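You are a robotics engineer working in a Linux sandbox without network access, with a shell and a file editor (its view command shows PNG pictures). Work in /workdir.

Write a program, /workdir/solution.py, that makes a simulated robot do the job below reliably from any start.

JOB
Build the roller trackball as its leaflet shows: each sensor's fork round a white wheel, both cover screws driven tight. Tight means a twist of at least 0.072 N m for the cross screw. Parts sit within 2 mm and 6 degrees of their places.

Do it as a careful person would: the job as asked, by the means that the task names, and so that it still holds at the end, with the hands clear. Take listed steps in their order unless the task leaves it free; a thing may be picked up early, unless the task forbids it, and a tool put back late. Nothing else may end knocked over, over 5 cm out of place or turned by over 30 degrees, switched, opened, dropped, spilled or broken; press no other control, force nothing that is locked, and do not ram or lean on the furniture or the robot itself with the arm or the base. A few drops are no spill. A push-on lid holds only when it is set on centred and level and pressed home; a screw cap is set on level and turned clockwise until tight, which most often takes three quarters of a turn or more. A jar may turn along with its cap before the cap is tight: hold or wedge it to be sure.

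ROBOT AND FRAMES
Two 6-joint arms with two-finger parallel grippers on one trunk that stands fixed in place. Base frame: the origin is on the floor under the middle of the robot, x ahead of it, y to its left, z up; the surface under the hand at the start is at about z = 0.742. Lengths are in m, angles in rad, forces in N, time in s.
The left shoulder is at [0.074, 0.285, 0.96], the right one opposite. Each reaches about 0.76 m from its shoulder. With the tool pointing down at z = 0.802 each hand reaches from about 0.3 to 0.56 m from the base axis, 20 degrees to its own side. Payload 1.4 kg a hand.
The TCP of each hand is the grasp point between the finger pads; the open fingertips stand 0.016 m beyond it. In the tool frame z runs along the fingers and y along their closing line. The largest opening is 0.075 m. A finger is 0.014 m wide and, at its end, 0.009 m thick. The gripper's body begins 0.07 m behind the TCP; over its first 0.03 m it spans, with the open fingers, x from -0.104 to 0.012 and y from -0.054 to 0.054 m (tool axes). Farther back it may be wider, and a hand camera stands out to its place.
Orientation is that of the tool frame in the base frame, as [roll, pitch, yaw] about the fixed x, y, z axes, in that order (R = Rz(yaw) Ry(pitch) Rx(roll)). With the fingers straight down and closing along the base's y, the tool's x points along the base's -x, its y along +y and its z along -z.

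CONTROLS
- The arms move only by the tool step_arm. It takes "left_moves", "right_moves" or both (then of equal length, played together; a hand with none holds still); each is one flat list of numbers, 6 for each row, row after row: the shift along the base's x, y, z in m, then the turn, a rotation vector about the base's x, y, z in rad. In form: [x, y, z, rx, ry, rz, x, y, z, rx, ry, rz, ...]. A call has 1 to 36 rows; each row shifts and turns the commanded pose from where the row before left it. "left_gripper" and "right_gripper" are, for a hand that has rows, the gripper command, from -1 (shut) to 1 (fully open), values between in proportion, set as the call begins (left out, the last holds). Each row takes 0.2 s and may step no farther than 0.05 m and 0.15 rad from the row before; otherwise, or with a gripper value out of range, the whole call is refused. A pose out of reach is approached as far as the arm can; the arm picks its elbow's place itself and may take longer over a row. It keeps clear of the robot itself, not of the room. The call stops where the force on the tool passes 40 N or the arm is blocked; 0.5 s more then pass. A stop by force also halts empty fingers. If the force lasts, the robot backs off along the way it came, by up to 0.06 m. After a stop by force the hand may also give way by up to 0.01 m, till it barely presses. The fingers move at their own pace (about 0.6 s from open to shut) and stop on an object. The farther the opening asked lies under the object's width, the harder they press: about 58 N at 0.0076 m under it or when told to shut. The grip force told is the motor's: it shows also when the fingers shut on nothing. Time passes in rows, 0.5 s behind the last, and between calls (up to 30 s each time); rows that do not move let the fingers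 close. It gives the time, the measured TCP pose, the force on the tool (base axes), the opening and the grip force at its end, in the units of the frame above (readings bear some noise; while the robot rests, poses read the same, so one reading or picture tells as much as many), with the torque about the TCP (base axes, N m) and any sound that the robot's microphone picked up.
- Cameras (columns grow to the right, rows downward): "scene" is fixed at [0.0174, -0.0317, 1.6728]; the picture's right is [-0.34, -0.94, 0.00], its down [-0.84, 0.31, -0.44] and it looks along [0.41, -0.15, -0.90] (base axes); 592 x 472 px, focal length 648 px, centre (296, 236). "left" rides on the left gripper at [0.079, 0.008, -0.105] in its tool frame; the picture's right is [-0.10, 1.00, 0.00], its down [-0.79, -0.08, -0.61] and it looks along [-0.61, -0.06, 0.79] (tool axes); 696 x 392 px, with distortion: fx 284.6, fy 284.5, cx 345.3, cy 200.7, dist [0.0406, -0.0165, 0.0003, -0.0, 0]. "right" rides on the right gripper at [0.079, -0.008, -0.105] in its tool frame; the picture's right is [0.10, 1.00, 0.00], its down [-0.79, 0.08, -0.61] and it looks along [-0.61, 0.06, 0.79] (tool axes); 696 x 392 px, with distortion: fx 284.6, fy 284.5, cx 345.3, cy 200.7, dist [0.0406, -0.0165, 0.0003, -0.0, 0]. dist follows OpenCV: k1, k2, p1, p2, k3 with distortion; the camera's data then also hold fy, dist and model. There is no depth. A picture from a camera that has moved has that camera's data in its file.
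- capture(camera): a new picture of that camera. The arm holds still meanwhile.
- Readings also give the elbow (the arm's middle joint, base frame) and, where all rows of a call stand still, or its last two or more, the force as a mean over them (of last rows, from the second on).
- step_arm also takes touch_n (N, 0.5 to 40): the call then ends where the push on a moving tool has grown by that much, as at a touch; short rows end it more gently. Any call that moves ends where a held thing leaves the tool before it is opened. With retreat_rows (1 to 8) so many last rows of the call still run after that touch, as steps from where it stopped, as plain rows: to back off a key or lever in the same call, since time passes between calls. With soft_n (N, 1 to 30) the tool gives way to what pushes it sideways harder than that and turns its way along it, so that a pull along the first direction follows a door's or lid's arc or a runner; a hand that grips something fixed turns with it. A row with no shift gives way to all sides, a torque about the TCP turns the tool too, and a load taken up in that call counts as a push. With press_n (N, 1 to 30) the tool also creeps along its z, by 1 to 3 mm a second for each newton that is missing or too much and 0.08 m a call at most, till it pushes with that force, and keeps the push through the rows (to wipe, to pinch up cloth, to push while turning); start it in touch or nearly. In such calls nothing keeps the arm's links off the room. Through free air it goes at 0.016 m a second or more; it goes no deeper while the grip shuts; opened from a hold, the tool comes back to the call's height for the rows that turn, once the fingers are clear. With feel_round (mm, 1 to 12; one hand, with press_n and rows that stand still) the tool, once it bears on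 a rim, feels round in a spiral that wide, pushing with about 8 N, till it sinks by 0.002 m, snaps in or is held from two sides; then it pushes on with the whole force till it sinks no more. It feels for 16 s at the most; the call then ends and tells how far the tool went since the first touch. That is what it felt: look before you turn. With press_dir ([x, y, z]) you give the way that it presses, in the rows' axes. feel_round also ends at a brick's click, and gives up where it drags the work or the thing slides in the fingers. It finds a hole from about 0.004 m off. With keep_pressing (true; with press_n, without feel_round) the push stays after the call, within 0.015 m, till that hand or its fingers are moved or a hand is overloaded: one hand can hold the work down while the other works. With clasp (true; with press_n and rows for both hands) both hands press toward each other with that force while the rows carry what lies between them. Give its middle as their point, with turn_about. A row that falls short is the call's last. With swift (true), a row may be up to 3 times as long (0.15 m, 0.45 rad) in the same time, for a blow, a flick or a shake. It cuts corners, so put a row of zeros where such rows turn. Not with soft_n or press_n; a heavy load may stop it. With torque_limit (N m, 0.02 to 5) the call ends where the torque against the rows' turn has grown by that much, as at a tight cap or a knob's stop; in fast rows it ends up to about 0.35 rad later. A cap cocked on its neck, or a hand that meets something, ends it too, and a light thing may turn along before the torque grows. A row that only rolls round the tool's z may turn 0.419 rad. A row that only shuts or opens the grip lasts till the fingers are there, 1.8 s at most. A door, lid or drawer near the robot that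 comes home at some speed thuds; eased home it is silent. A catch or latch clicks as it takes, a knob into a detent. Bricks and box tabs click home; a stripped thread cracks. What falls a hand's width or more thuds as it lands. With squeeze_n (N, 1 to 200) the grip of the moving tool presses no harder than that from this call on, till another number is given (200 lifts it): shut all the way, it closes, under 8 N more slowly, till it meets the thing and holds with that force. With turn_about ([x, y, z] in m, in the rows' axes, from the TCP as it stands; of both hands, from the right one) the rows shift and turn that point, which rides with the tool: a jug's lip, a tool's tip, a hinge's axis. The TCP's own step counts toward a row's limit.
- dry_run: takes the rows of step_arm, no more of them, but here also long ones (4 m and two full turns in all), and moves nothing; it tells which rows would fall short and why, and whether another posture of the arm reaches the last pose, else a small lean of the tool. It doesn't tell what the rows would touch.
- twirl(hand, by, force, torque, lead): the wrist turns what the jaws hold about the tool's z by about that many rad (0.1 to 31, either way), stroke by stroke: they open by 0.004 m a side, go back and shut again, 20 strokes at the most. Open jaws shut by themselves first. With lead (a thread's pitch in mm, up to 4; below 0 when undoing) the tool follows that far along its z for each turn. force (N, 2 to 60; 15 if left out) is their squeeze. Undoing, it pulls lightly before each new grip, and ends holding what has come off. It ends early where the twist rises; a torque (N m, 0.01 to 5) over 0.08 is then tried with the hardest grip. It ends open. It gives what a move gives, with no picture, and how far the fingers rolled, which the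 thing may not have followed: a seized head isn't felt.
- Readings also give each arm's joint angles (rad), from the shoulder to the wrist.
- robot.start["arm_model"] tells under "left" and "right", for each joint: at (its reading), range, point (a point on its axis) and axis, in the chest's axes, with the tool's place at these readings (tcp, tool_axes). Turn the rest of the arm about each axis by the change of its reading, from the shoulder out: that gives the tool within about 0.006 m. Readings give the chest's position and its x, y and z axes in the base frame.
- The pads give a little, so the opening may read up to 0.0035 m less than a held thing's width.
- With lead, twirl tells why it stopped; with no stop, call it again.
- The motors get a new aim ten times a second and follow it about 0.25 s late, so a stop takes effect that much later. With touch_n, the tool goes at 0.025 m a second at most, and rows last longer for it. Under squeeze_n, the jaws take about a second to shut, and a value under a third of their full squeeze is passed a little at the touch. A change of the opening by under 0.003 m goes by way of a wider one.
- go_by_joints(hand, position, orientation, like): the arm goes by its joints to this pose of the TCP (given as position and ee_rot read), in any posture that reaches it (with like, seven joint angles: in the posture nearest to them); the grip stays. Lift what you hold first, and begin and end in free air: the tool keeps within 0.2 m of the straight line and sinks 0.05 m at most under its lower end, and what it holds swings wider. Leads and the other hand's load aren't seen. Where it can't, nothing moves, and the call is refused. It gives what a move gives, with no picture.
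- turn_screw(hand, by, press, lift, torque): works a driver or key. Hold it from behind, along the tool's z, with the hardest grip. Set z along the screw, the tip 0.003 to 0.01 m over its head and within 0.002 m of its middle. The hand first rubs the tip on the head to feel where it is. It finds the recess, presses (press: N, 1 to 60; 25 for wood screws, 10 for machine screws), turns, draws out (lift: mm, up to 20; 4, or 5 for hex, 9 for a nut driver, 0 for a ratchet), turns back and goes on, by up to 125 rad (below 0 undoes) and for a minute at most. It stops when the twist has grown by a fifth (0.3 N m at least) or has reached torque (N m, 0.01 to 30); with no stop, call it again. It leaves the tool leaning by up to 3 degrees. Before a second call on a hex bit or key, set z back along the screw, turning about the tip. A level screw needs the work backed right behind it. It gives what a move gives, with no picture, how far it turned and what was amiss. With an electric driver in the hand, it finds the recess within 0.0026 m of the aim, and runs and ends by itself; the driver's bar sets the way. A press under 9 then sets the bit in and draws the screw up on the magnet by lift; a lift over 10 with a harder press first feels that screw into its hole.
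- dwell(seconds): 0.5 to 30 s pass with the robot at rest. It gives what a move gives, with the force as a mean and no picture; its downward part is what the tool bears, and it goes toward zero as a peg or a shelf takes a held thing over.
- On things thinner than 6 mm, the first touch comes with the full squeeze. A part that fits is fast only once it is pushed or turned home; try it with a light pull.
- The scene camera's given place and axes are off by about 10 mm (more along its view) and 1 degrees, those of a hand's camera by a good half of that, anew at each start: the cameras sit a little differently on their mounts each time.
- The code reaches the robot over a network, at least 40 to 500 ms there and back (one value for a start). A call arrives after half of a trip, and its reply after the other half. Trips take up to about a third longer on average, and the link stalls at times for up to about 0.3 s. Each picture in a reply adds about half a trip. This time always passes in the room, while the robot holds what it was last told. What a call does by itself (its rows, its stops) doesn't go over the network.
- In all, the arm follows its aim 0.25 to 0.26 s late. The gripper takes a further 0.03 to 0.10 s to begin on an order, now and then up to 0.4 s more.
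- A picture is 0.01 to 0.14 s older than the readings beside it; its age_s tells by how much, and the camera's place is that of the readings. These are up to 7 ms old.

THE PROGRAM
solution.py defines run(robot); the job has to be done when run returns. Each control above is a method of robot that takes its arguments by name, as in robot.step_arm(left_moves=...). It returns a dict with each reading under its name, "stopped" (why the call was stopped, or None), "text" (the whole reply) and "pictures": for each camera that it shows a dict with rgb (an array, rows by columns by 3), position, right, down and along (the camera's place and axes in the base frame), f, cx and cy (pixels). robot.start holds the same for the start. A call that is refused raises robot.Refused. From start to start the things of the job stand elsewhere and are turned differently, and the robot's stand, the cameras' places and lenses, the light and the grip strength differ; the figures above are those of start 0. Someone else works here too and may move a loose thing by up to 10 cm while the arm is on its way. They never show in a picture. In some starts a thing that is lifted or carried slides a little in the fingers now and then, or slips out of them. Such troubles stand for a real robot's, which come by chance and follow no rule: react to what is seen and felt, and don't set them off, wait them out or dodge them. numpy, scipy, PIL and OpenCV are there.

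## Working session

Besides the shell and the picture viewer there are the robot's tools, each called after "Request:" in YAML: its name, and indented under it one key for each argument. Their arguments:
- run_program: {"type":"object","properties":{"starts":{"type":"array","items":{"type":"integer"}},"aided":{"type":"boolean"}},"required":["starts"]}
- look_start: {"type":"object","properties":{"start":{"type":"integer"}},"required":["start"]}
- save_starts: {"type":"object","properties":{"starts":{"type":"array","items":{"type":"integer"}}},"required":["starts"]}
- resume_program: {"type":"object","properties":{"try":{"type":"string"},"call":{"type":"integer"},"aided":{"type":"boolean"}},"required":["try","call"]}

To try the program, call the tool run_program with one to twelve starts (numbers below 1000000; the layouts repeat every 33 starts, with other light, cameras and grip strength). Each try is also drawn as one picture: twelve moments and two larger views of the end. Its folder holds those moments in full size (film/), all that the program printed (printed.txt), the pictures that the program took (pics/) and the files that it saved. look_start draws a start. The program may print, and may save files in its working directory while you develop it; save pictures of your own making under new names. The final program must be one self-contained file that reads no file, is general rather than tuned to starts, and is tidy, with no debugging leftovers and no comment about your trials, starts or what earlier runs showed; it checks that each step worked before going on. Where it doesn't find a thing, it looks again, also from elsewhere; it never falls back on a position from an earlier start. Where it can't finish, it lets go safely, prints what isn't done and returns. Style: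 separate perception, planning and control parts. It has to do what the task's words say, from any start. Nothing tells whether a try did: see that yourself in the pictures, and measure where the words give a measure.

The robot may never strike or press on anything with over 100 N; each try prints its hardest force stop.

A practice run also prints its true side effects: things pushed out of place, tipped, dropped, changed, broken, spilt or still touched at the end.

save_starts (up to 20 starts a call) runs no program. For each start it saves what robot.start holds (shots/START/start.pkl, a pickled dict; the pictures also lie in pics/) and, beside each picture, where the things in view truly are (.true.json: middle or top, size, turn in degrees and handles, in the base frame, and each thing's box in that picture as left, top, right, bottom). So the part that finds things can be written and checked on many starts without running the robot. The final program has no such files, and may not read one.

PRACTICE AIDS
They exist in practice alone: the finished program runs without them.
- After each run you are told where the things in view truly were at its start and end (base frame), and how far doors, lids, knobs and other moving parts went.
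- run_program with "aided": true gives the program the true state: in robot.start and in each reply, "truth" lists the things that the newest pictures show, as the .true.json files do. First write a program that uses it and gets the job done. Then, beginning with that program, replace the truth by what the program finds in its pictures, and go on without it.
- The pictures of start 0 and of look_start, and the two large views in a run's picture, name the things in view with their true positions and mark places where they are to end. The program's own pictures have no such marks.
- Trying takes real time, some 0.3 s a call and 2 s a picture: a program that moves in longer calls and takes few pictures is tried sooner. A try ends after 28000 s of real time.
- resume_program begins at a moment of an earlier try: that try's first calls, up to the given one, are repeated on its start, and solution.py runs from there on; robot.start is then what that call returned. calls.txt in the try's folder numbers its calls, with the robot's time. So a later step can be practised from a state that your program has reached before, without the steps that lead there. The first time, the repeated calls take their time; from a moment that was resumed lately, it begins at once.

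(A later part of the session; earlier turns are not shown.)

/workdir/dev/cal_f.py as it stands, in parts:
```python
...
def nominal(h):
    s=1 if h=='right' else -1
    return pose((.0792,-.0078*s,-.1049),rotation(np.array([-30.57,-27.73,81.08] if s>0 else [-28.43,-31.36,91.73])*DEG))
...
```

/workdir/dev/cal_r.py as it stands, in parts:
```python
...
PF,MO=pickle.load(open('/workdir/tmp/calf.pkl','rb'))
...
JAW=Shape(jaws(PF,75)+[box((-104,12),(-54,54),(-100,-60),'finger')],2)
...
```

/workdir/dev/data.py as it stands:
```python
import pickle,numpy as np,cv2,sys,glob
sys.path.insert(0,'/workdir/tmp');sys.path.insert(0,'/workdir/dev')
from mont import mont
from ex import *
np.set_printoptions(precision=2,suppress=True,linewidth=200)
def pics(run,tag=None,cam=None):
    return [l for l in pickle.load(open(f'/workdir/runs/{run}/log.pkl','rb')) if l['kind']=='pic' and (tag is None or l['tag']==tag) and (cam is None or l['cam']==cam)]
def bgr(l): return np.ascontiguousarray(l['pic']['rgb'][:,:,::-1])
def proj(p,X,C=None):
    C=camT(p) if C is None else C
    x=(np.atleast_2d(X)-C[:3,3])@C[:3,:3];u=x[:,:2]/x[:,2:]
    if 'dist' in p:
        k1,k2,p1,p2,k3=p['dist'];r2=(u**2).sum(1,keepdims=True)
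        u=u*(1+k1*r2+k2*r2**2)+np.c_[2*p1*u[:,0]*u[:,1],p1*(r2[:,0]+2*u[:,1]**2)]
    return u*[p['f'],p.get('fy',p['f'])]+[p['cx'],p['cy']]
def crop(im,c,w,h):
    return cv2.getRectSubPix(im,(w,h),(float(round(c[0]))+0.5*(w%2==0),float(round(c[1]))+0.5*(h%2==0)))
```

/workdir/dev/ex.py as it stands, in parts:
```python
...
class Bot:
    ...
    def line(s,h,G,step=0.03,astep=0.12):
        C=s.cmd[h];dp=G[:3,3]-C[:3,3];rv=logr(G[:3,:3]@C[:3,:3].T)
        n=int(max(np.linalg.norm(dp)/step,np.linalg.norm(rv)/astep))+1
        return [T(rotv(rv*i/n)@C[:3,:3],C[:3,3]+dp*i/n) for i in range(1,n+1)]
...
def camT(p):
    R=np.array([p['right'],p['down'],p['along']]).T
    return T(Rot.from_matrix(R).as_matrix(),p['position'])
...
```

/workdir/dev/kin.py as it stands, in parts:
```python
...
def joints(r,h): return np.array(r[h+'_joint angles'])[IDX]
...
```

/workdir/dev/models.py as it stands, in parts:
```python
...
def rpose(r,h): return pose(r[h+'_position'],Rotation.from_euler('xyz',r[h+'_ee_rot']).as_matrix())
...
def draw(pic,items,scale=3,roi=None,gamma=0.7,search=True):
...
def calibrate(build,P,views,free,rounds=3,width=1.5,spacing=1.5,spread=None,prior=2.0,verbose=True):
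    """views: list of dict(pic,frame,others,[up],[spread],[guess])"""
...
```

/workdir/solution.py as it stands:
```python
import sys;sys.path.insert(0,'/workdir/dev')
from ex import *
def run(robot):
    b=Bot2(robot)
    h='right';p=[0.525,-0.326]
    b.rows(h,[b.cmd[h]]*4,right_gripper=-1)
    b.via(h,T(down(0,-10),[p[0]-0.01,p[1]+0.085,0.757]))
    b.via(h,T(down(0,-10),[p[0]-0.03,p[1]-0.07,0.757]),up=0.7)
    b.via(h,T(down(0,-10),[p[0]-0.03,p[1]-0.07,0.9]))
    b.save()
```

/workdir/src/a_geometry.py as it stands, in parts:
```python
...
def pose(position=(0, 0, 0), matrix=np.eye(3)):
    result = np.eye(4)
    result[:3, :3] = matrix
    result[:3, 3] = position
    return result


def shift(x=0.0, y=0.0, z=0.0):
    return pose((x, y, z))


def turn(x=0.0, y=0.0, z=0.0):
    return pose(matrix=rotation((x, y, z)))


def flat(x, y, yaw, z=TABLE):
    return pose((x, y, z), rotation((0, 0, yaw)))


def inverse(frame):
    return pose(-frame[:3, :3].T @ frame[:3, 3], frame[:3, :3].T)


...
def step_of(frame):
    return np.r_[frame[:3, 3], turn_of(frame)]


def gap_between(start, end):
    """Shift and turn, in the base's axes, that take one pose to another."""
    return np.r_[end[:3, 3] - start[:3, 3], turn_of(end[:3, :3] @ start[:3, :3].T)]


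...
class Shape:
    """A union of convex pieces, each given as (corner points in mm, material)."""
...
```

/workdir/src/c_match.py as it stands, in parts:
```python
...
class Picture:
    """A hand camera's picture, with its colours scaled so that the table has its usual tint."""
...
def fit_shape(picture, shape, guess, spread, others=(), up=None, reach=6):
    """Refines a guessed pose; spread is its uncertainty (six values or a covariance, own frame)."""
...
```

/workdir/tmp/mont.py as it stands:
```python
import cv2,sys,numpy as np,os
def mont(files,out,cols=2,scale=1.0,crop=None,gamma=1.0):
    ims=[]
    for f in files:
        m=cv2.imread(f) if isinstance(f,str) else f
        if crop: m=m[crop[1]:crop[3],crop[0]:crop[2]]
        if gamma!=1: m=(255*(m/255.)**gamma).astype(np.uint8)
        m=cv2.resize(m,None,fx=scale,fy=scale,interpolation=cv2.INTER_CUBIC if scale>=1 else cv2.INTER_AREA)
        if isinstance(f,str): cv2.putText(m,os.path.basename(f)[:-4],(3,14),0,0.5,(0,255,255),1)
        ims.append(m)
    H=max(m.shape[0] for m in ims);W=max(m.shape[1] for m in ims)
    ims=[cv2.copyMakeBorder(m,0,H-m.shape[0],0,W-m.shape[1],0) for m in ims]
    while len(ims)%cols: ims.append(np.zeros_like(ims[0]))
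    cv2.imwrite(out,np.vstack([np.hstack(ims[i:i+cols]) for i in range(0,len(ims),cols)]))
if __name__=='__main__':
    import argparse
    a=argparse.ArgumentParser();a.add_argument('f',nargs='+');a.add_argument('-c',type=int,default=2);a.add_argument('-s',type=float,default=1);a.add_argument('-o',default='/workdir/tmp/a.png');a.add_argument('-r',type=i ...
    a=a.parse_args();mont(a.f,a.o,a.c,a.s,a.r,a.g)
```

View /workdir/tmp/a.png

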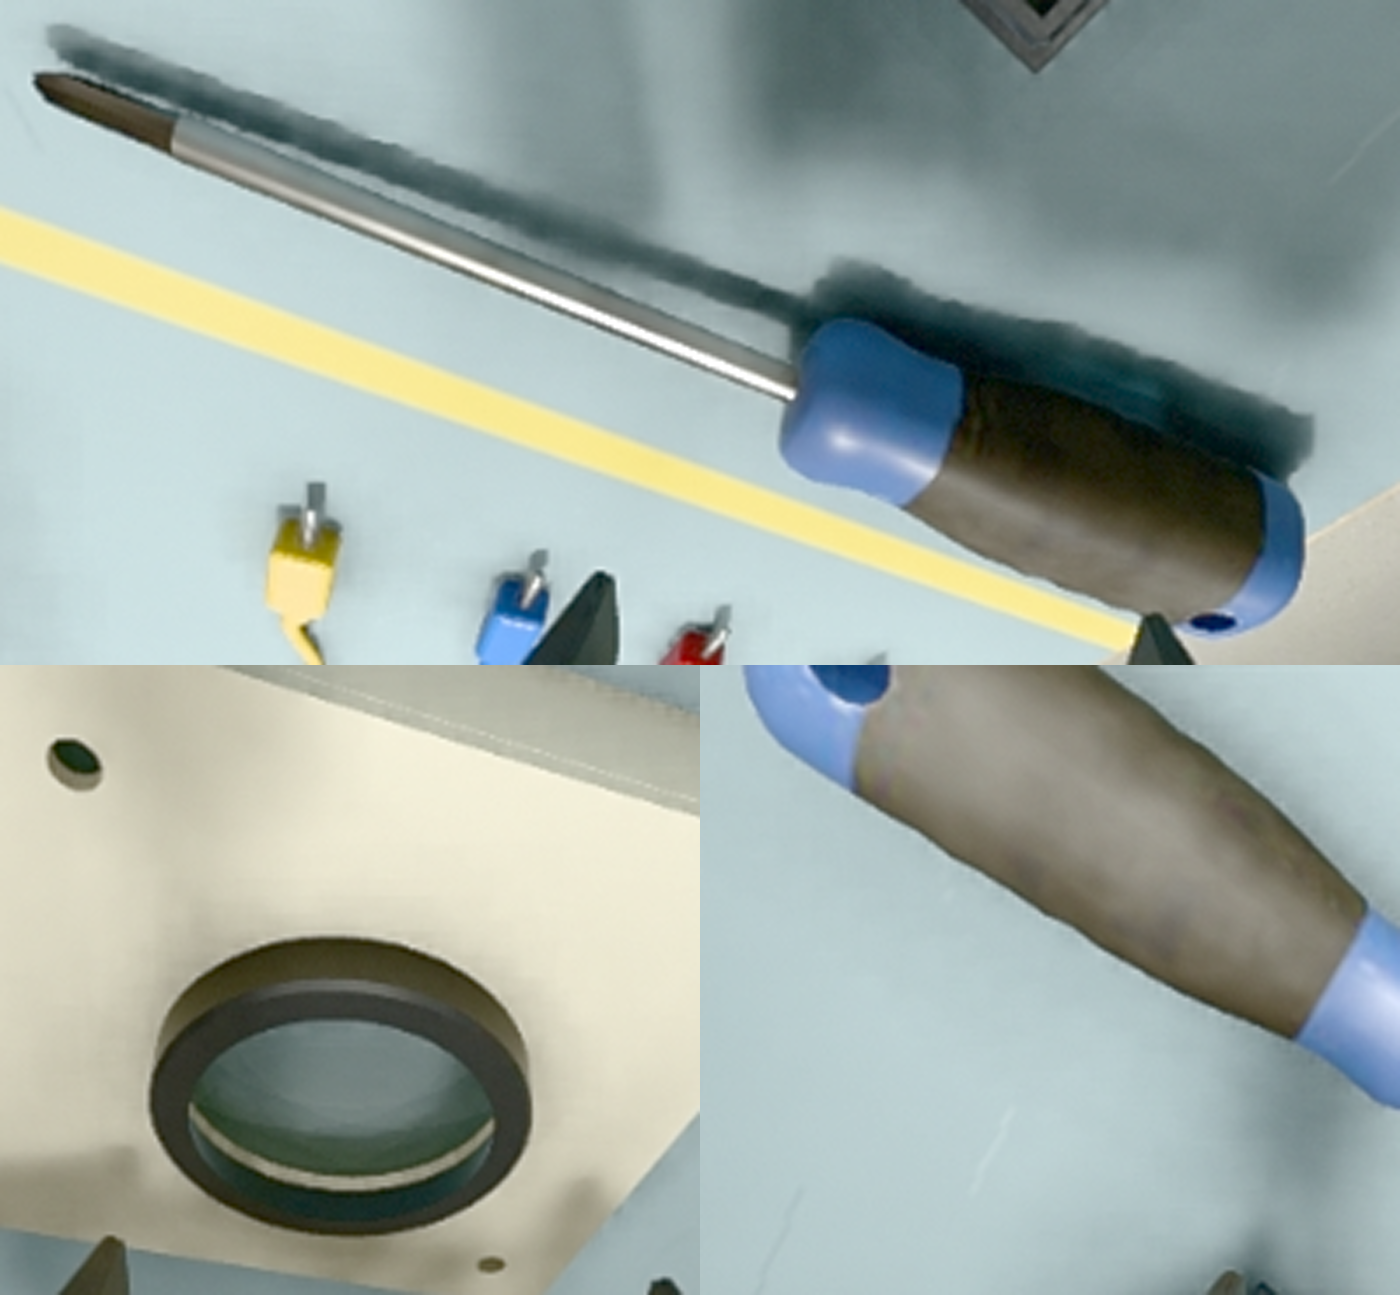

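```bash
cd /workdir; cat > dev/cal_s.py <<'E'
from cal_r import *
def sensor(P):
    w=P['w'];o=[box((-w,w),(P['y0'],P['y1']),(0,P['h']),'black'),box((-w,w),(P['y1'],P['y2']),(0,P['h2']),'green'),box((-P['cw'],P['cw']),(P['cy'],P['y1']),(P['h'],28),'green')]
    return o+[box((s*P['f0'],s*P['f1']),(P['fy'],P['y0']),(P['fz0'],P['fz1']),'black') for s in(1,-1)]
PS=dict(w=8,y0=-3,y1=4.5,y2=6,h=27,h2=27,cw=7,cy=-2.3,f0=2.5,f1=6.5,fy=-9.7,fz0=7.5,fz1=16)
def ring(r0,r1,z0,z1,mat,n=28):
    a=np.arange(n+1)*2*np.pi/n;g=2/(1+np.cos(np.pi/n))
    return [(np.array([(g*r*np.cos(t),g*r*np.sin(t),z) for r in(r0,r1) for t in a[i:i+2] for z in(z0,z1)]),mat) for i in range(n)]
def cover(P):
    o=[box((-56,56),(-56,56),(0,P['h']),'cream'),rod([(P['h'],P['r1']),(P['top'],P['r1'])],'ring',sides=32),rod([(P['h'],P['r0']),(P['top']+.02,P['r0'])],'hollow',sides=32)]
    return o+[rod([(P['h']-1,P['hr']),(P['h']+.02,P['hr'])],'black',at=(s*P['hx'],-s*P['hx']),sides=12) for s in(1,-1)]
COLOURS['hollow']=np.array((.3,.36,.38))
PC=dict(h=23,r1=28.5,r0=23,top=31,hr=3,hx=41.1)
def driver(P):
    return [rod([(102,P['r_t']),(P['t1'],P['sr']),(P['t2'],P['sr'])],'rubber',0,sides=10),rod([(P['t2'],P['sr']),(P['c0'],P['sr'])],'chrome',0,sides=10),
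      rod([(P['c0'],P['rc0']),(P['c1'],P['rc1']),(P['c2'],P['rc2']),(P['c3'],P['rc3'])],'handle',0),rod([(P['c3'],P['rc3']),(P['b0'],P['rb0'])],'handle',0),
      rod([(P['b0'],P['rb0']),(-42,P['rb1']),(-56,P['rb2']),(-72,P['rb3']),(P['b1'],P['rb4'])],'rubber',0),rod([(P['b1'],P['rb4']),(-95,P['re1']),(P['e2'],P['re2']),(P['e3'],P['re3'])],'handle',0)]
PD=dict(r_t=.8,t1=97,sr=3,t2=84,c0=-2,rc0=9,c1=-5,rc1=12,c2=-10,rc2=12.5,c3=-17,rc3=11,b0=-26,rb0=12,rb1=15,rb2=16,rb3=16,b1=-86,rb4=15.5,re1=13.5,e2=-100,re2=10,e3=-102,re3=5)
def cam_views(name,tags,runs=('007_start8','007_start17','007_start2')):
    for run in runs:
        s=int(run.split('start')[1]);X=MO[s,'right']
        dq={8:[-5.9,-19.2,21.2,-25.9,-7,64.4],17:[-5.7,-16.6,19.8,-10.3,9.7,61.9],2:[20.8,-23.3,23.7,-44.5,29.4,-3.2]}[s]
        K=Kin(pickle.load(open('/workdir/shots/0/start.pkl','rb')),'right')
        for l in pics(run,None,'right'):
            if l['tag'] not in tags: continue
            q=K.ik(rpose(l['r'],'right'),joints(l['r'],'right'));C=K.fk(q+np.array(dq)*1e-3)@X
            ts=[t for t in l['truth'] if t['name']==name]
            if not ts: continue
            t=min(ts,key=lambda t:np.linalg.norm(np.array(t['centre'])-rpose(l['r'],'right')[:3,3]))
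            yield run,l,inverse(C)@flat(*t['centre'][:2],t['yaw']*DEG),[(JAW,inverse(X))]
def collect(name,tags,sh,alts,sp,reach=14,least=0.3):
    views=[]
    for run,l,G0,oth in cam_views(name,tags):
        pic=Picture(l['pic']);fits=[]
        for i,A in enumerate(alts):
            F=G0@A
            for r in(reach,3,2): f=fit_shape(pic,sh,F,sp,oth,G0[:3,2],r);F=f.frame
            fits.append((f.share,i,f))
        _,i,f=max(fits,key=lambda x:x[0])
        print(run,i,round(f.share,2),int(f.count),step_of(inverse(G0@alts[i])@f.frame)/([MM]*3+[DEG]*3))
        if f.share>least: views.append(dict(pic=pic,frame=f.frame,others=oth,l=l,up=G0[:3,2],spread=sp))
    return views
if __name__=='__main__':
  w=sys.argv[1]
  if w=='s':
    P=PS;b=sensor;views=collect('optical fork sensor',('sensor',),Shape(b(P),1),[turn(z=k*90*DEG) for k in range(4)],[.004,.004,.002,.01,.01,.03],20);fix=('y1',);sp=1
  if w=='c':
    P=PC;b=cover;views=collect('trackball cover',('cover',),Shape(b(P)),[turn(z=k*90*DEG) for k in range(2)],[.004,.004,.002,.01,.01,.03]);fix=();sp=1.5
  if w=='d':
    P=PD;b=driver;views=collect('blue screwdriver',('driver',),Shape(b(P)),[shift(z=.0155),shift(z=.012)@turn(y=3*DEG)],[.004,.004,.003,1e-4,.03,.03],20,0.2);fix=();sp=1.5
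  P=calibrate(b,P,views,[k for k in P if k not in fix],rounds=4,width=3,spacing=sp)
  for v in views: v['frame']=v['fit'].frame
  P=calibrate(b,P,views,[k for k in P if k not in fix],rounds=5,width=1.5,spacing=sp)
  pickle.dump(P,open(f'/workdir/tmp/cal{w}.pkl','wb'));sh=Shape(b(P),sp)
  ims=[draw(v['pic'],[(sh,v['fit'].frame,v['up'])]+v['others'],4 if w=='s' else 2) for v in views[:12 if w=='s' else 6]]
  H=max(i.shape[0] for i in ims);W=max(i.shape[1] for i in ims)
  mont([cv2.copyMakeBorder(i,0,H-i.shape[0],0,W-i.shape[1],0) for i in ims],f'/workdir/tmp/{w}.png',6 if w=='s' else 2)
E
cd dev; export OMP_NUM_THREADS=1; python cal_s.py s & python cal_s.py c > ../tmp/c.txt; python cal_s.py d > ../tmp/d.txt; wait; cat ../tmp/c.txt ../tmp/d.txt
```

```text
007_start8 0 0.78 181 [ 2.86 -0.66  1.36 -0.02 -0.08  0.06]
007_start8 2 0.58 148 [-2.28 -4.54  1.58  0.36 -0.15  0.35]
007_start8 0 0.54 126 [ 4.09  1.55  0.28 -1.22 -0.28  1.88]
007_start8 0 0.48 124 [ 4.34  0.69  0.81 -0.25  0.23  0.46]
007_start8 0 0.61 158 [ 1.43  1.33  1.81  0.08  0.25 -0.45]
007_start8 0 0.56 127 [ 1.6   2.77  2.33  0.53 -0.16 -1.18]
007_start17 0 0.67 154 [-1.42  6.28  0.38  0.72  0.01 -0.24]
007_start17 0 0.76 121 [0.61 3.78 1.71 1.34 0.1  0.4 ]
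007_start17 0 0.66 153 [-1.33  2.85  1.58  0.2  -0.09 -1.83]
007_start17 0 0.47 106 [-1.92  3.47  0.65 -0.08  0.01  1.13]
007_start17 0 0.63 138 [ 2.99  2.95  0.8   0.89  0.57 -0.16]
007_start17 0 0.71 185 [-0.28  0.72  1.94  0.2  -0.09 -1.52]
007_start2 0 0.56 129 [ 8.61  9.77  0.23  0.06 -0.33 -0.04]
007_start2 0 0.62 139 [ 0.65 11.53  0.71  0.23 -0.65  3.75]
007_start2 0 0.55 126 [ 2.34 13.82 -0.55  0.64 -1.   -0.63]
007_start2 0 0.56 143 [ 3.41  6.79  0.98  0.17 -0.12  4.  ]
007_start2 0 0.43 95 [-2.16 11.01  1.6   0.31 -0.   -0.01]
share 0.601 maxstep 0.57
share 0.683 maxstep 0.4
share 0.722 maxstep 0.36
share 0.729 maxstep 0.21
w=8.03~0.04, y0=-3.21~0.05, y2=6.48~0.04, h=27.66~0.06, h2=28.35~0.07, cw=7.16~0.05, cy=-3.10~0.05, f0=2.47~0.12, f1=6.25~0.06, fy=-9.63~0.06, fz0=8.20~0.11, fz1=16.90~0.10
share 0.75 maxstep 0.08
share 0.747 maxstep 0.08
share 0.737 maxstep 0.06
share 0.724 maxstep 0.04
share 0.702 maxstep 0.02
w=8.08~0.04, y0=-3.23~0.06, y2=6.56~0.05, h=27.92~0.06, h2=28.50~0.09, cw=7.04~0.05, cy=-3.17~0.06, f0=2.44~0.13, f1=6.27~0.07, fy=-9.68~0.07, fz0=8.26~0.13, fz1=17.02~0.11
007_start8 0 0.73 471 [ 1.24  0.84 -0.47 -0.53 -0.12 -0.18]
007_start8 0 0.7 415 [ 0.38  0.69 -1.24 -0.53  0.12  0.  ]
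007_start8 0 0.62 423 [ 0.31  2.87 -1.8   0.11 -0.17 -0.13]
007_start17 0 0.7 440 [ 1.07 -1.56  0.27  0.23 -0.07  0.32]
007_start17 0 0.73 412 [ 0.95 -2.59  0.23  0.05 -0.42  0.49]
007_start17 0 0.61 410 [-0.4  -1.34 -0.09  0.49  0.23  0.33]
007_start2 0 0.71 438 [-4.96 -0.82 -0.29  0.47  0.12  1.03]
007_start2 0 0.6 405 [-3.96 -0.93 -0.17  0.61  0.03  1.19]
007_start2 0 0.62 395 [-3.71 -2.7  -1.36  0.29  0.17  1.08]
share 0.668 maxstep 0.34
share 0.7 maxstep 0.11
share 0.701 maxstep 0.08
share 0.7 maxstep 0.05
h=23.04~0.35, r1=28.90~0.05, r0=22.65~0.06, top=31.24~0.35, hr=2.91~0.06, hx=41.00~0.06
share 0.7 maxstep 0.06
share 0.699 maxstep 0.04
share 0.698 maxstep 0.04
share 0.698 maxstep 0.03
share 0.697 maxstep 0.03
h=23.15~0.37, r1=28.90~0.05, r0=22.46~0.08, top=31.23~0.38, hr=2.90~0.07, hx=40.99~0.06
007_start8 1 0.78 276 [ 3.64  1.99  6.   -0.    1.85 -0.61]
007_start8 1 0.66 317 [ 3.73  3.28  5.61 -0.    2.44  1.09]
007_start8 1 0.63 310 [4.15 2.05 4.48 0.   1.71 1.07]
007_start17 1 0.84 332 [ 0.66 -0.92  5.28 -0.    1.52 -0.01]
007_start17 1 0.62 304 [ 1.61  0.06  4.88 -0.    2.31  1.34]
007_start17 1 0.6 306 [ 1.42 -0.62  3.85 -0.    1.83  1.67]
007_start2 1 0.8 374 [ 1.36  2.79  5.77 -0.01  2.08  0.97]
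007_start2 0 0.56 284 [4.98 4.78 5.16 0.02 4.09 2.08]
007_start2 1 0.51 255 [3.59 1.64 5.32 0.01 0.75 1.74]
share 0.665 maxstep 1.41
share 0.741 maxstep 0.89
share 0.763 maxstep 0.75
share 0.769 maxstep 0.62
r_t=0.95~0.30, t1=97.97~0.41, sr=3.00~0.02, t2=86.25~0.26, c0=-0.99~0.35, rc0=8.79~0.51, c1=-2.35~0.39, rc1=11.73~0.21, c2=-7.51~0.71, rc2=13.35~0.14, c3=-18.20~0.76, rc3=12.02~0.15, b0=-24.59~0.34, rb0=12.59~0.09, rb1=15.78~0.10, rb2=16.14~0.10, rb3=16.25~0.11, b1=-85.13~0.27, rb4=16.17~0.11, re1=15.21~0.21, e2=-99.54~0.49, re2=11.05~0.55, e3=-101.21~0.63, re3=7.59~1.56
share 0.769 maxstep 0.38
share 0.769 maxstep 0.35
share 0.768 maxstep 0.32
share 0.77 maxstep 0.46
share 0.776 maxstep 0.47
r_t=0.83~0.32, t1=97.90~0.47, sr=3.05~0.02, t2=86.16~0.27, c0=-0.74~0.39, rc0=7.17~0.95, c1=-1.86~0.38, rc1=11.23~0.21, c2=-6.93~0.63, rc2=13.35~0.14, c3=-19.31~0.78, rc3=11.94~0.16, b0=-24.67~0.35, rb0=12.73~0.10, rb1=15.89~0.12, rb2=16.21~0.12, rb3=16.33~0.13, b1=-85.56~0.24, rb4=16.34~0.12, re1=15.94~0.16, e2=-100.18~0.55, re2=11.05~0.64, e3=-101.48~0.57, re3=8.57~1.46
```

View /workdir/tmp/s.png

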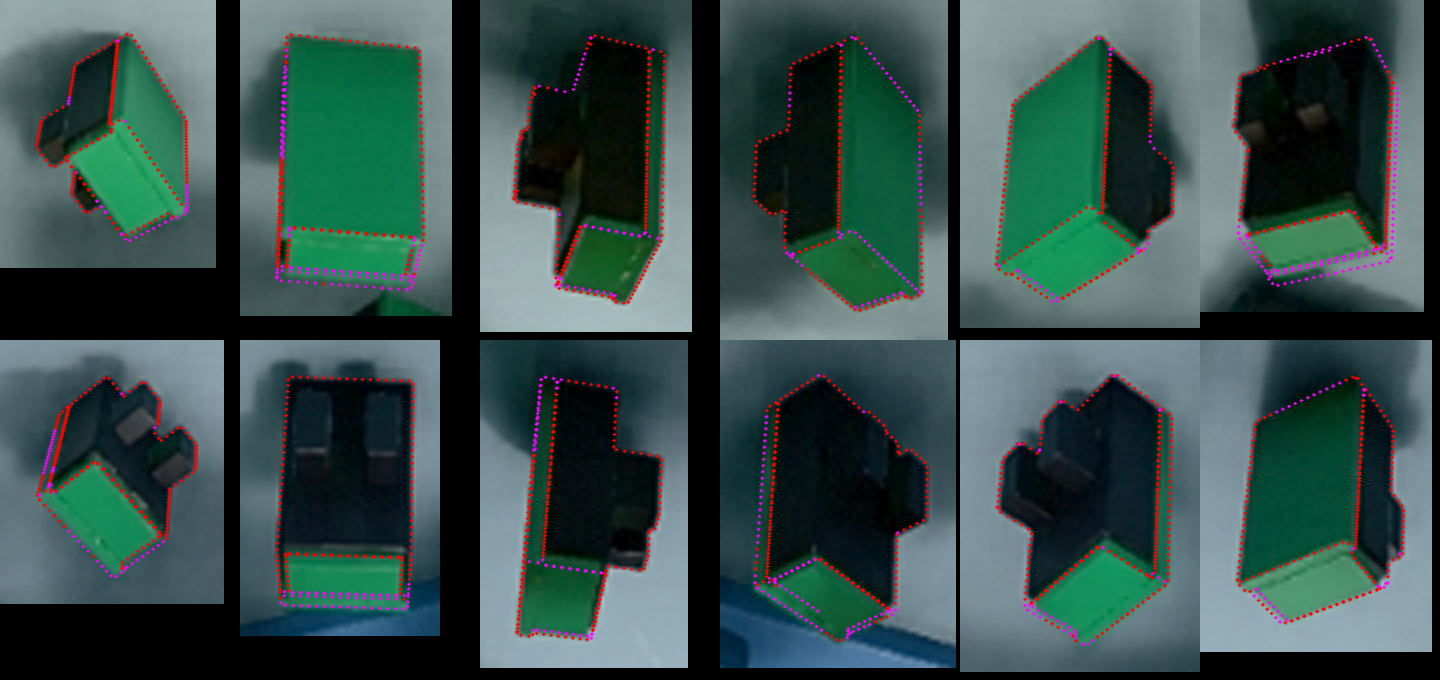

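View /workdir/tmp/d.png

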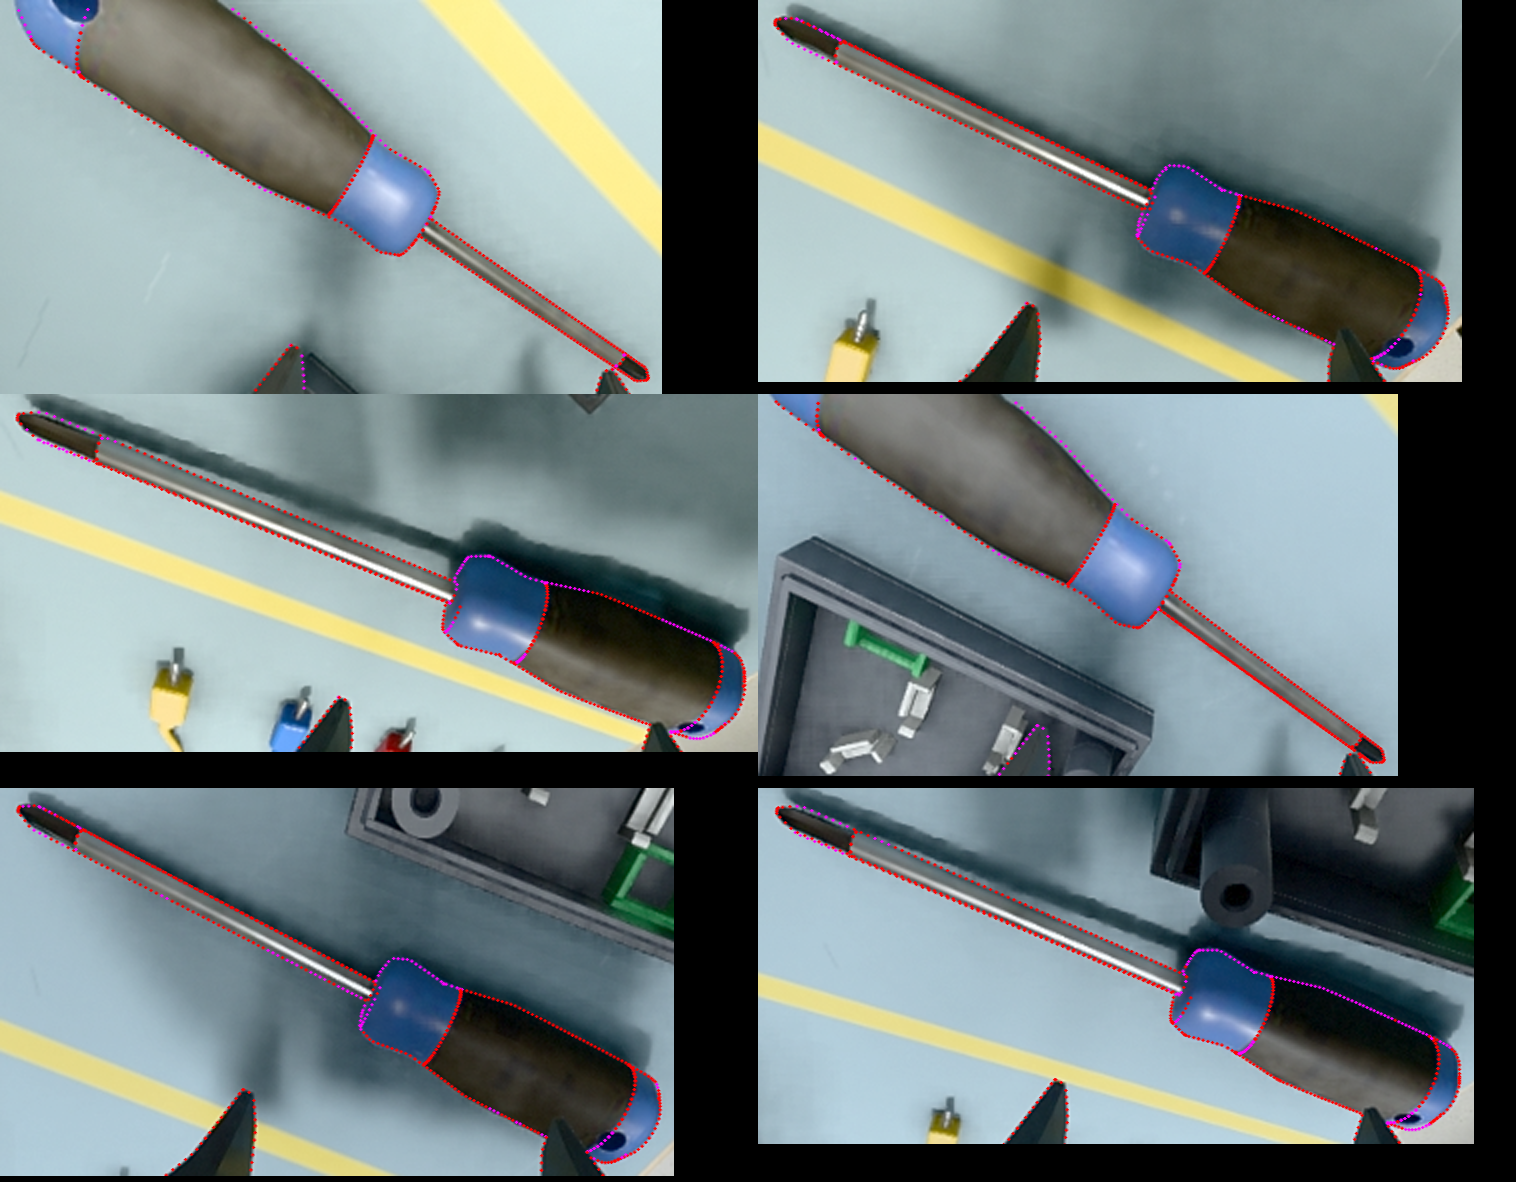

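```bash
cd /workdir
ls runs/005_start0 runs/006_start0 runs/006_start1; head -c 1500 runs/005_start0/printed.txt; echo; head -c 2500 runs/006_start0/printed.txt; wc -l runs/00[56]*/calls.txt; head -c 1200 runs/005_start0/calls.txt
```

```text
runs/005_start0:
calls.txt
film
film.png
log.pkl
pics
printed.txt
solution.py

runs/006_start0:
calls.txt
film
film.png
log.pkl
pics
printed.txt
solution.py

runs/006_start1:
calls.txt
film
film.png
pics
printed.txt
solution.py
1797839152.2064247 1797839287.792538

  221 runs/005_start0/calls.txt
  221 runs/005_start1/calls.txt
  114 runs/006_start0/calls.txt
  118 runs/006_start1/calls.txt
  674 total
1 3.1 s step_arm
2 4.0 s step_arm
3 4.9 s step_arm
4 5.9 s step_arm
5 8.1 s step_arm
6 9.2 s step_arm
7 10.1 s step_arm
8 11.0 s step_arm
9 11.9 s step_arm
10 12.8 s step_arm
11 13.8 s step_arm
12 14.7 s step_arm
13 15.6 s step_arm
14 16.6 s step_arm
15 17.5 s step_arm
16 18.6 s step_arm
17 19.5 s step_arm
18 20.5 s step_arm
19 21.4 s step_arm
20 22.3 s step_arm
21 23.3 s step_arm
22 24.2 s step_arm
23 25.2 s step_arm
24 26.2 s step_arm
25 27.1 s step_arm
26 28.1 s step_arm
27 29.0 s step_arm
28 29.9 s step_arm
29 30.9 s step_arm
30 31.8 s step_arm
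31 32.7 s step_arm
32 33.7 s step_arm
33 34.6 s step_arm
34 35.5 s step_arm
35 36.4 s step_arm
36 37.4 s step_arm
37 38.3 s step_arm
38 39.2 s step_arm
39 40.2 s step_arm
40 41.1 s step_arm
41 42.0 s step_arm
42 43.1 s step_arm
43 44.1 s step_arm
44 45.0 s step_arm
45 45.9 s step_arm
46 46.8 s step_arm
47 47.8 s step_arm
48 48.7 s step_arm
49 49.6 s step_arm
50 50.6 s step_arm
51 51.5 s step_arm
52 52.5 s step_arm
53 53.4 s step_arm
54 54.3 s step_arm
55 55.2 s step_arm
56 56.2 s step_arm
57 57.4 s step_arm
58 58.4 s step_arm
59 59.3 s step_arm
60 60.2 s step_arm
61 61.2 s step_arm
62 62.2 s step_arm
63 63.1 s step_arm
64 64.0 s step_arm
```

```bash
cd /workdir; cat runs/005_start0/solution.py; cat > tmp/v2.py <<'E'
import sys;sys.path.insert(0,'/workdir/dev')
from data import *
K=Kin(pickle.load(open('/workdir/shots/0/start.pkl','rb')),'right')
im=np.full((1200,1500,3),255,np.uint8)
L=[l for l in pickle.load(open('/workdir/runs/005_start0/log.pkl','rb')) if l['kind']=='move']
Q=np.array([K.ik(pose(l['r'],'right'),joints(l['r'],'right')) for l in L]);C=np.array([K.ik(l['cmd'],q) for l,q in zip(L,Q)])
for j in range(6):
    m=np.median(C[:,j])
    for A,c in((C,(255,0,0)),(Q,(0,0,255))):
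        p=np.c_[np.arange(len(L))*6.7+10,j*200+100-np.clip((A[:,j]-m)*1500,-99,99)].astype(np.int32)
        cv2.polylines(im,[p],False,c,1)
        for x in p: cv2.circle(im,tuple(x),2,c,-1)
    cv2.line(im,(0,j*200),(1500,j*200),(0,0,0))
cv2.imwrite('tmp/a.png',im)
E
OMP_NUM_THREADS=1 python tmp/v2.py
```

```text
import sys;sys.path.insert(0,'/workdir/dev')
from ex import *
def run(robot):
    t0=time.time()
    b=Bot(robot);h='right';K=b.K[h]
    b.go('left',T(down(),[0.3,0.35,0.96]))
    for i in range(3): b.rows(h,[b.cmd[h]])
    b.go(h,T(down(),[0.35,-0.15,0.88]))
    q=K.ik(b.cmd[h],joints(b.r,h))
    for j in range(6):
        st=[0.003,0.008,0.006,0.005,0.005,0.005][j]
        for d in [1]*12+[-1]*18+[1]*6:
            q[j]+=d*st
            b.rows(h,[K.fk(q)]);b.log[-1]['j']=j
    b.save();print(t0,time.time())
```

View /workdir/tmp/a.png

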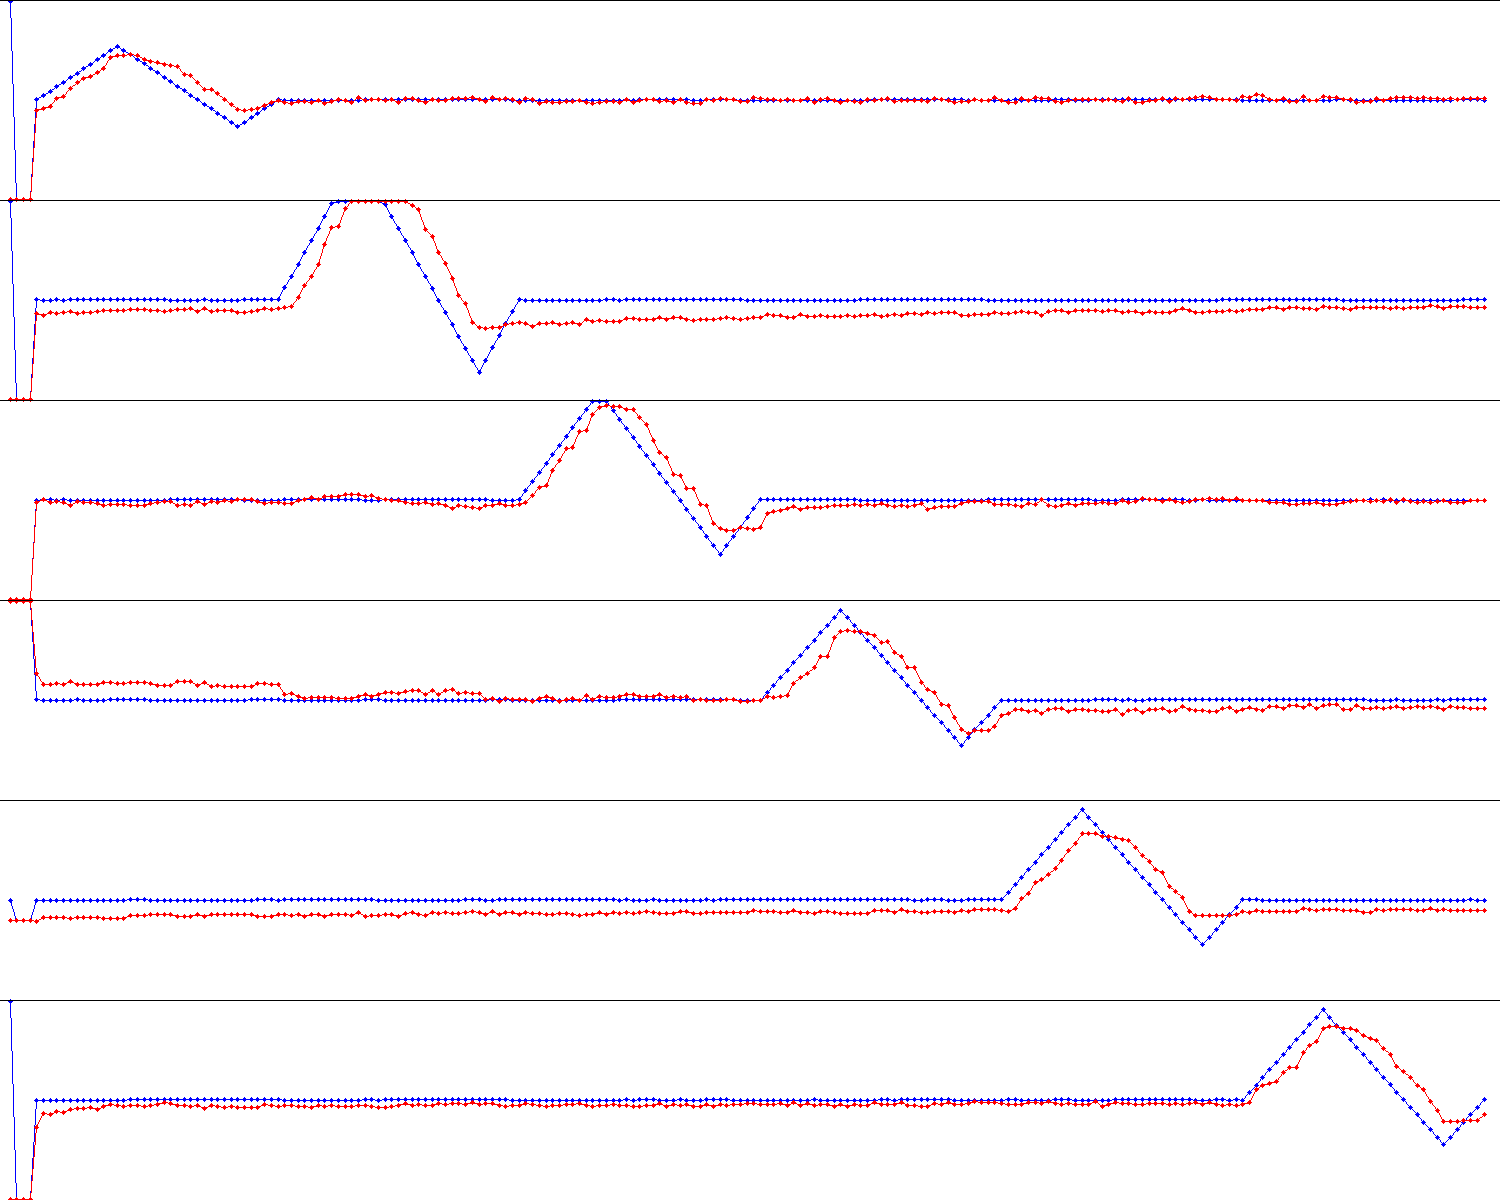

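```bash
cd /workdir; cat > tmp/v2.py <<'E'
import sys;sys.path.insert(0,'/workdir/dev')
from cal_f import *
for run in('007_start8','007_start17','008_start11','008_start3'):
    L=pics(run,None,'right')
    D=np.array([gap_between(nominal('right'),inverse(rpose(l['r'],'right'))@camT(l['pic']))/([MM]*3+[DEG]*3) for l in L])
    print(run,len(D),D.mean(0),D.std(0))
    if '008' in run:
        for l in L: print(l['r']['right_position'],l['r']['right_ee_rot'],l['r']['right_joint angles'],np.array(l['pic']['position']).round(5).tolist(),l['pic'].get('age_s'))
L=[l for l in pickle.load(open('/workdir/runs/005_start0/log.pkl','rb')) if l['kind']=='move']
for l in L[190:204]: print(l['r']['right_position'],l['r']['right_ee_rot'],l['r']['right_joint angles'],l['r']['left_position'],l['r']['left_joint angles'])
print(L[190]['r'])
E
OMP_NUM_THREADS=1 python tmp/v2.py
```

```text
007_start8 26 [ 0.17 -0.12  0.03  0.   -0.   -0.04] [0.36 0.58 0.24 0.05 0.06 0.04]
007_start17 24 [ 0.17 -0.14  0.09 -0.02 -0.01  0.04] [0.33 0.33 0.2  0.05 0.08 0.04]
008_start11 4 [ 0.61  0.62  0.06 -0.   -0.04 -0.04] [0.11 0.09 0.06 0.02 0.03 0.04]
[0.3555, -0.2986, 0.8991] [-3.14, -0.19, 3.133] [0.003, 0.476, 0.0, 1.607, 1.248, 1.571, 0.01] [0.2968, -0.3052, 1.0171] 0.13
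[0.3557, -0.2986, 0.8991] [-3.14, -0.188, 3.135] [0.003, 0.476, 0.0, 1.606, 1.248, 1.571, 0.01] [0.2969, -0.3052, 1.017] 0.136
[0.3557, -0.2983, 0.8992] [-3.14, -0.188, 3.135] [0.005, 0.476, 0.0, 1.606, 1.248, 1.571, 0.01] [0.297, -0.305, 1.0172] 0.106
[0.356, -0.299, 0.8994] [-3.142, -0.188, 3.135] [0.002, 0.476, 0.0, 1.606, 1.248, 1.569, 0.009] [0.297, -0.3057, 1.0173] 0.116
008_start3 4 [0.22 0.66 0.08 0.02 0.06 0.09] [0.1  0.12 0.04 0.02 0.   0.03]
[0.3586, -0.2999, 0.9013] [-3.135, -0.171, 3.131] [0.002, 0.469, 0.0, 1.602, 1.241, 1.576, 0.012] [0.2982, -0.3057, 1.0181] 0.099
[0.3586, -0.3002, 0.9013] [-3.135, -0.171, 3.131] [0.0, 0.469, 0.0, 1.602, 1.241, 1.576, 0.01] [0.2982, -0.3062, 1.0181] 0.124
[0.3588, -0.3004, 0.9011] [-3.136, -0.171, 3.133] [0.0, 0.469, 0.0, 1.604, 1.241, 1.576, 0.009] [0.2982, -0.3063, 1.018] 0.125
[0.3587, -0.3, 0.9011] [-3.136, -0.171, 3.135] [0.002, 0.469, 0.0, 1.604, 1.241, 1.576, 0.009] [0.2982, -0.3061, 1.018] 0.117
[0.3515, -0.1468, 0.8821] [3.129, 0.009, 3.124] [0.424, 0.412, 0.0, 1.717, 0.998, 1.564, 0.442] [0.3013, 0.3535, 0.9651] [-0.182, 0.068, 0.0, 1.813, 1.257, 1.578, -0.176]
[0.3516, -0.1473, 0.8821] [3.13, 0.007, 3.119] [0.421, 0.412, 0.0, 1.717, 1.0, 1.564, 0.445] [0.3013, 0.3535, 0.9651] [-0.182, 0.068, 0.0, 1.813, 1.257, 1.578, -0.176]
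[0.3516, -0.1473, 0.8821] [3.13, 0.007, 3.119] [0.421, 0.414, 0.0, 1.717, 1.0, 1.564, 0.445] [0.3013, 0.3535, 0.9651] [-0.182, 0.068, 0.0, 1.813, 1.257, 1.578, -0.176]
[0.3514, -0.1461, 0.8821] [3.131, 0.009, 3.112] [0.424, 0.412, 0.0, 1.717, 1.0, 1.564, 0.454] [0.3013, 0.3535, 0.9651] [-0.182, 0.068, 0.0, 1.813, 1.257, 1.578, -0.176]
[0.3514, -0.1467, 0.8822] [3.131, 0.007, 3.105] [0.422, 0.414, 0.0, 1.717, 1.002, 1.564, 0.457] [0.3013, 0.3535, 0.9651] [-0.182, 0.068, 0.0, 1.813, 1.257, 1.578, -0.176]
[0.3518, -0.1464, 0.8822] [3.129, 0.009, 3.102] [0.421, 0.412, 0.0, 1.717, 1.0, 1.564, 0.461] [0.3013, 0.3535, 0.9651] [-0.182, 0.068, 0.0, 1.813, 1.257, 1.578, -0.176]
[0.3513, -0.1454, 0.882] [3.131, 0.007, 3.096] [0.424, 0.414, 0.0, 1.717, 1.0, 1.564, 0.469] [0.3013, 0.3535, 0.9651] [-0.182, 0.068, 0.0, 1.813, 1.257, 1.578, -0.176]
[0.3513, -0.1456, 0.8821] [3.131, 0.007, 3.094] [0.424, 0.414, 0.0, 1.717, 1.0, 1.564, 0.471] [0.3013, 0.3535, 0.9651] [-0.182, 0.068, 0.0, 1.813, 1.257, 1.578, -0.176]
[0.3513, -0.1456, 0.8821] [3.131, 0.007, 3.094] [0.424, 0.414, 0.0, 1.717, 1.0, 1.564, 0.471] [0.3013, 0.3535, 0.9651] [-0.182, 0.068, 0.0, 1.813, 1.257, 1.578, -0.176]
[0.3518, -0.1458, 0.882] [3.129, 0.009, 3.094] [0.422, 0.414, 0.0, 1.717, 0.998, 1.564, 0.469] [0.3013, 0.3535, 0.9651] [-0.182, 0.068, 0.0, 1.813, 1.257, 1.578, -0.176]
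[0.3517, -0.1458, 0.882] [3.129, 0.009, 3.094] [0.422, 0.414, 0.0, 1.717, 0.998, 1.564, 0.469] [0.3013, 0.3535, 0.9651] [-0.182, 0.068, 0.0, 1.813, 1.257, 1.578, -0.176]
[0.3511, -0.1467, 0.8817] [3.131, 0.005, 3.094] [0.421, 0.414, 0.0, 1.717, 1.002, 1.564, 0.469] [0.3013, 0.3535, 0.9651] [-0.182, 0.068, 0.0, 1.813, 1.257, 1.578, -0.176]
[0.3515, -0.1463, 0.8817] [3.129, 0.007, 3.098] [0.422, 0.414, 0.0, 1.717, 0.998, 1.564, 0.466] [0.3013, 0.3535, 0.9651] [-0.182, 0.068, 0.0, 1.813, 1.257, 1.578, -0.176]
[0.3515, -0.1463, 0.8817] [3.129, 0.007, 3.1] [0.422, 0.414, 0.0, 1.717, 0.998, 1.564, 0.464] [0.3013, 0.3535, 0.9651] [-0.182, 0.068, 0.0, 1.813, 1.257, 1.578, -0.176]
{'stopped': None, 'text': "time: 182.5\nleft_position: [0.3013, 0.3535, 0.9651]\nleft_ee_rot: [3.133, 0.002, -3.136]\nleft_force: [-0.1, 0.0, 0.4]\nleft_moment: [-0.03, 0.0, 0.01]\nleft_width: 0.0749\nleft_finger_force: 0.0\nleft_joint angles: [-0.182, 0.068, 0.0, 1.813, 1.257, 1.578, -0.176]\nleft_elbow: [0.0993, 0.3066, 1.2198]\nright_position: [0.3515, -0.1468, 0.8821]\nright_ee_rot: [3.129, 0.009, 3.124]\nright_force: [-0.5, -0.9, 0.7]\nright_moment: [0.03, 0.02, 0.05]\nright_width: 0.075\nright_finger_force: 0.1\nright_joint angles: [0.424, 0.412, 0.0, 1.717, 0.998, 1.564, 0.442]\nright_elbow: [0.1728, -0.247, 1.2015]\nright joints allow a turn about the tool's z of: [1.571, -2.618]\nchest position: [-0.0, -0.0, 0.9601]\nchest axes: [[1.0, 0.0, 0.0], [0.0, 1.0, 0.0], [0.0, 0.0, 1.0]]", 'time': 182.5, 'left_position': [0.3013, 0.3535, 0.9651], 'left_ee_rot': [3.133, 0.002, -3.136], 'left_force': [-0.1, 0.0, 0.4], 'left_moment': [-0.03, 0.0, 0.01], 'left_width': 0.0749, 'left_finger_force': 0.0, 'left_joint angles': [-0.182, 0.068, 0.0, 1.813, 1.257, 1.578, -0.176], 'left_elbow': [0.0993, 0.3066, 1.2198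], 'right_position': [0.3515, -0.1468, 0.8821], 'right_ee_rot': [3.129, 0.009, 3.124], 'right_force': [-0.5, -0.9, 0.7], 'right_moment': [0.03, 0.02, 0.05], 'right_width': 0.075, 'right_finger_force': 0.1, 'right_joint angles': [0.424, 0.412, 0.0, 1.717, 0.998, 1.564, 0.442], 'right_elbow': [0.1728, -0.247, 1.2015], "right joints allow a turn about the tool's z of": [1.571, -2.618], 'chest position': [-0.0, -0.0, 0.9601], 'chest axes': [[1.0, 0.0, 0.0], [0.0, 1.0, 0.0], [0.0, 0.0, 1.0]]}
```

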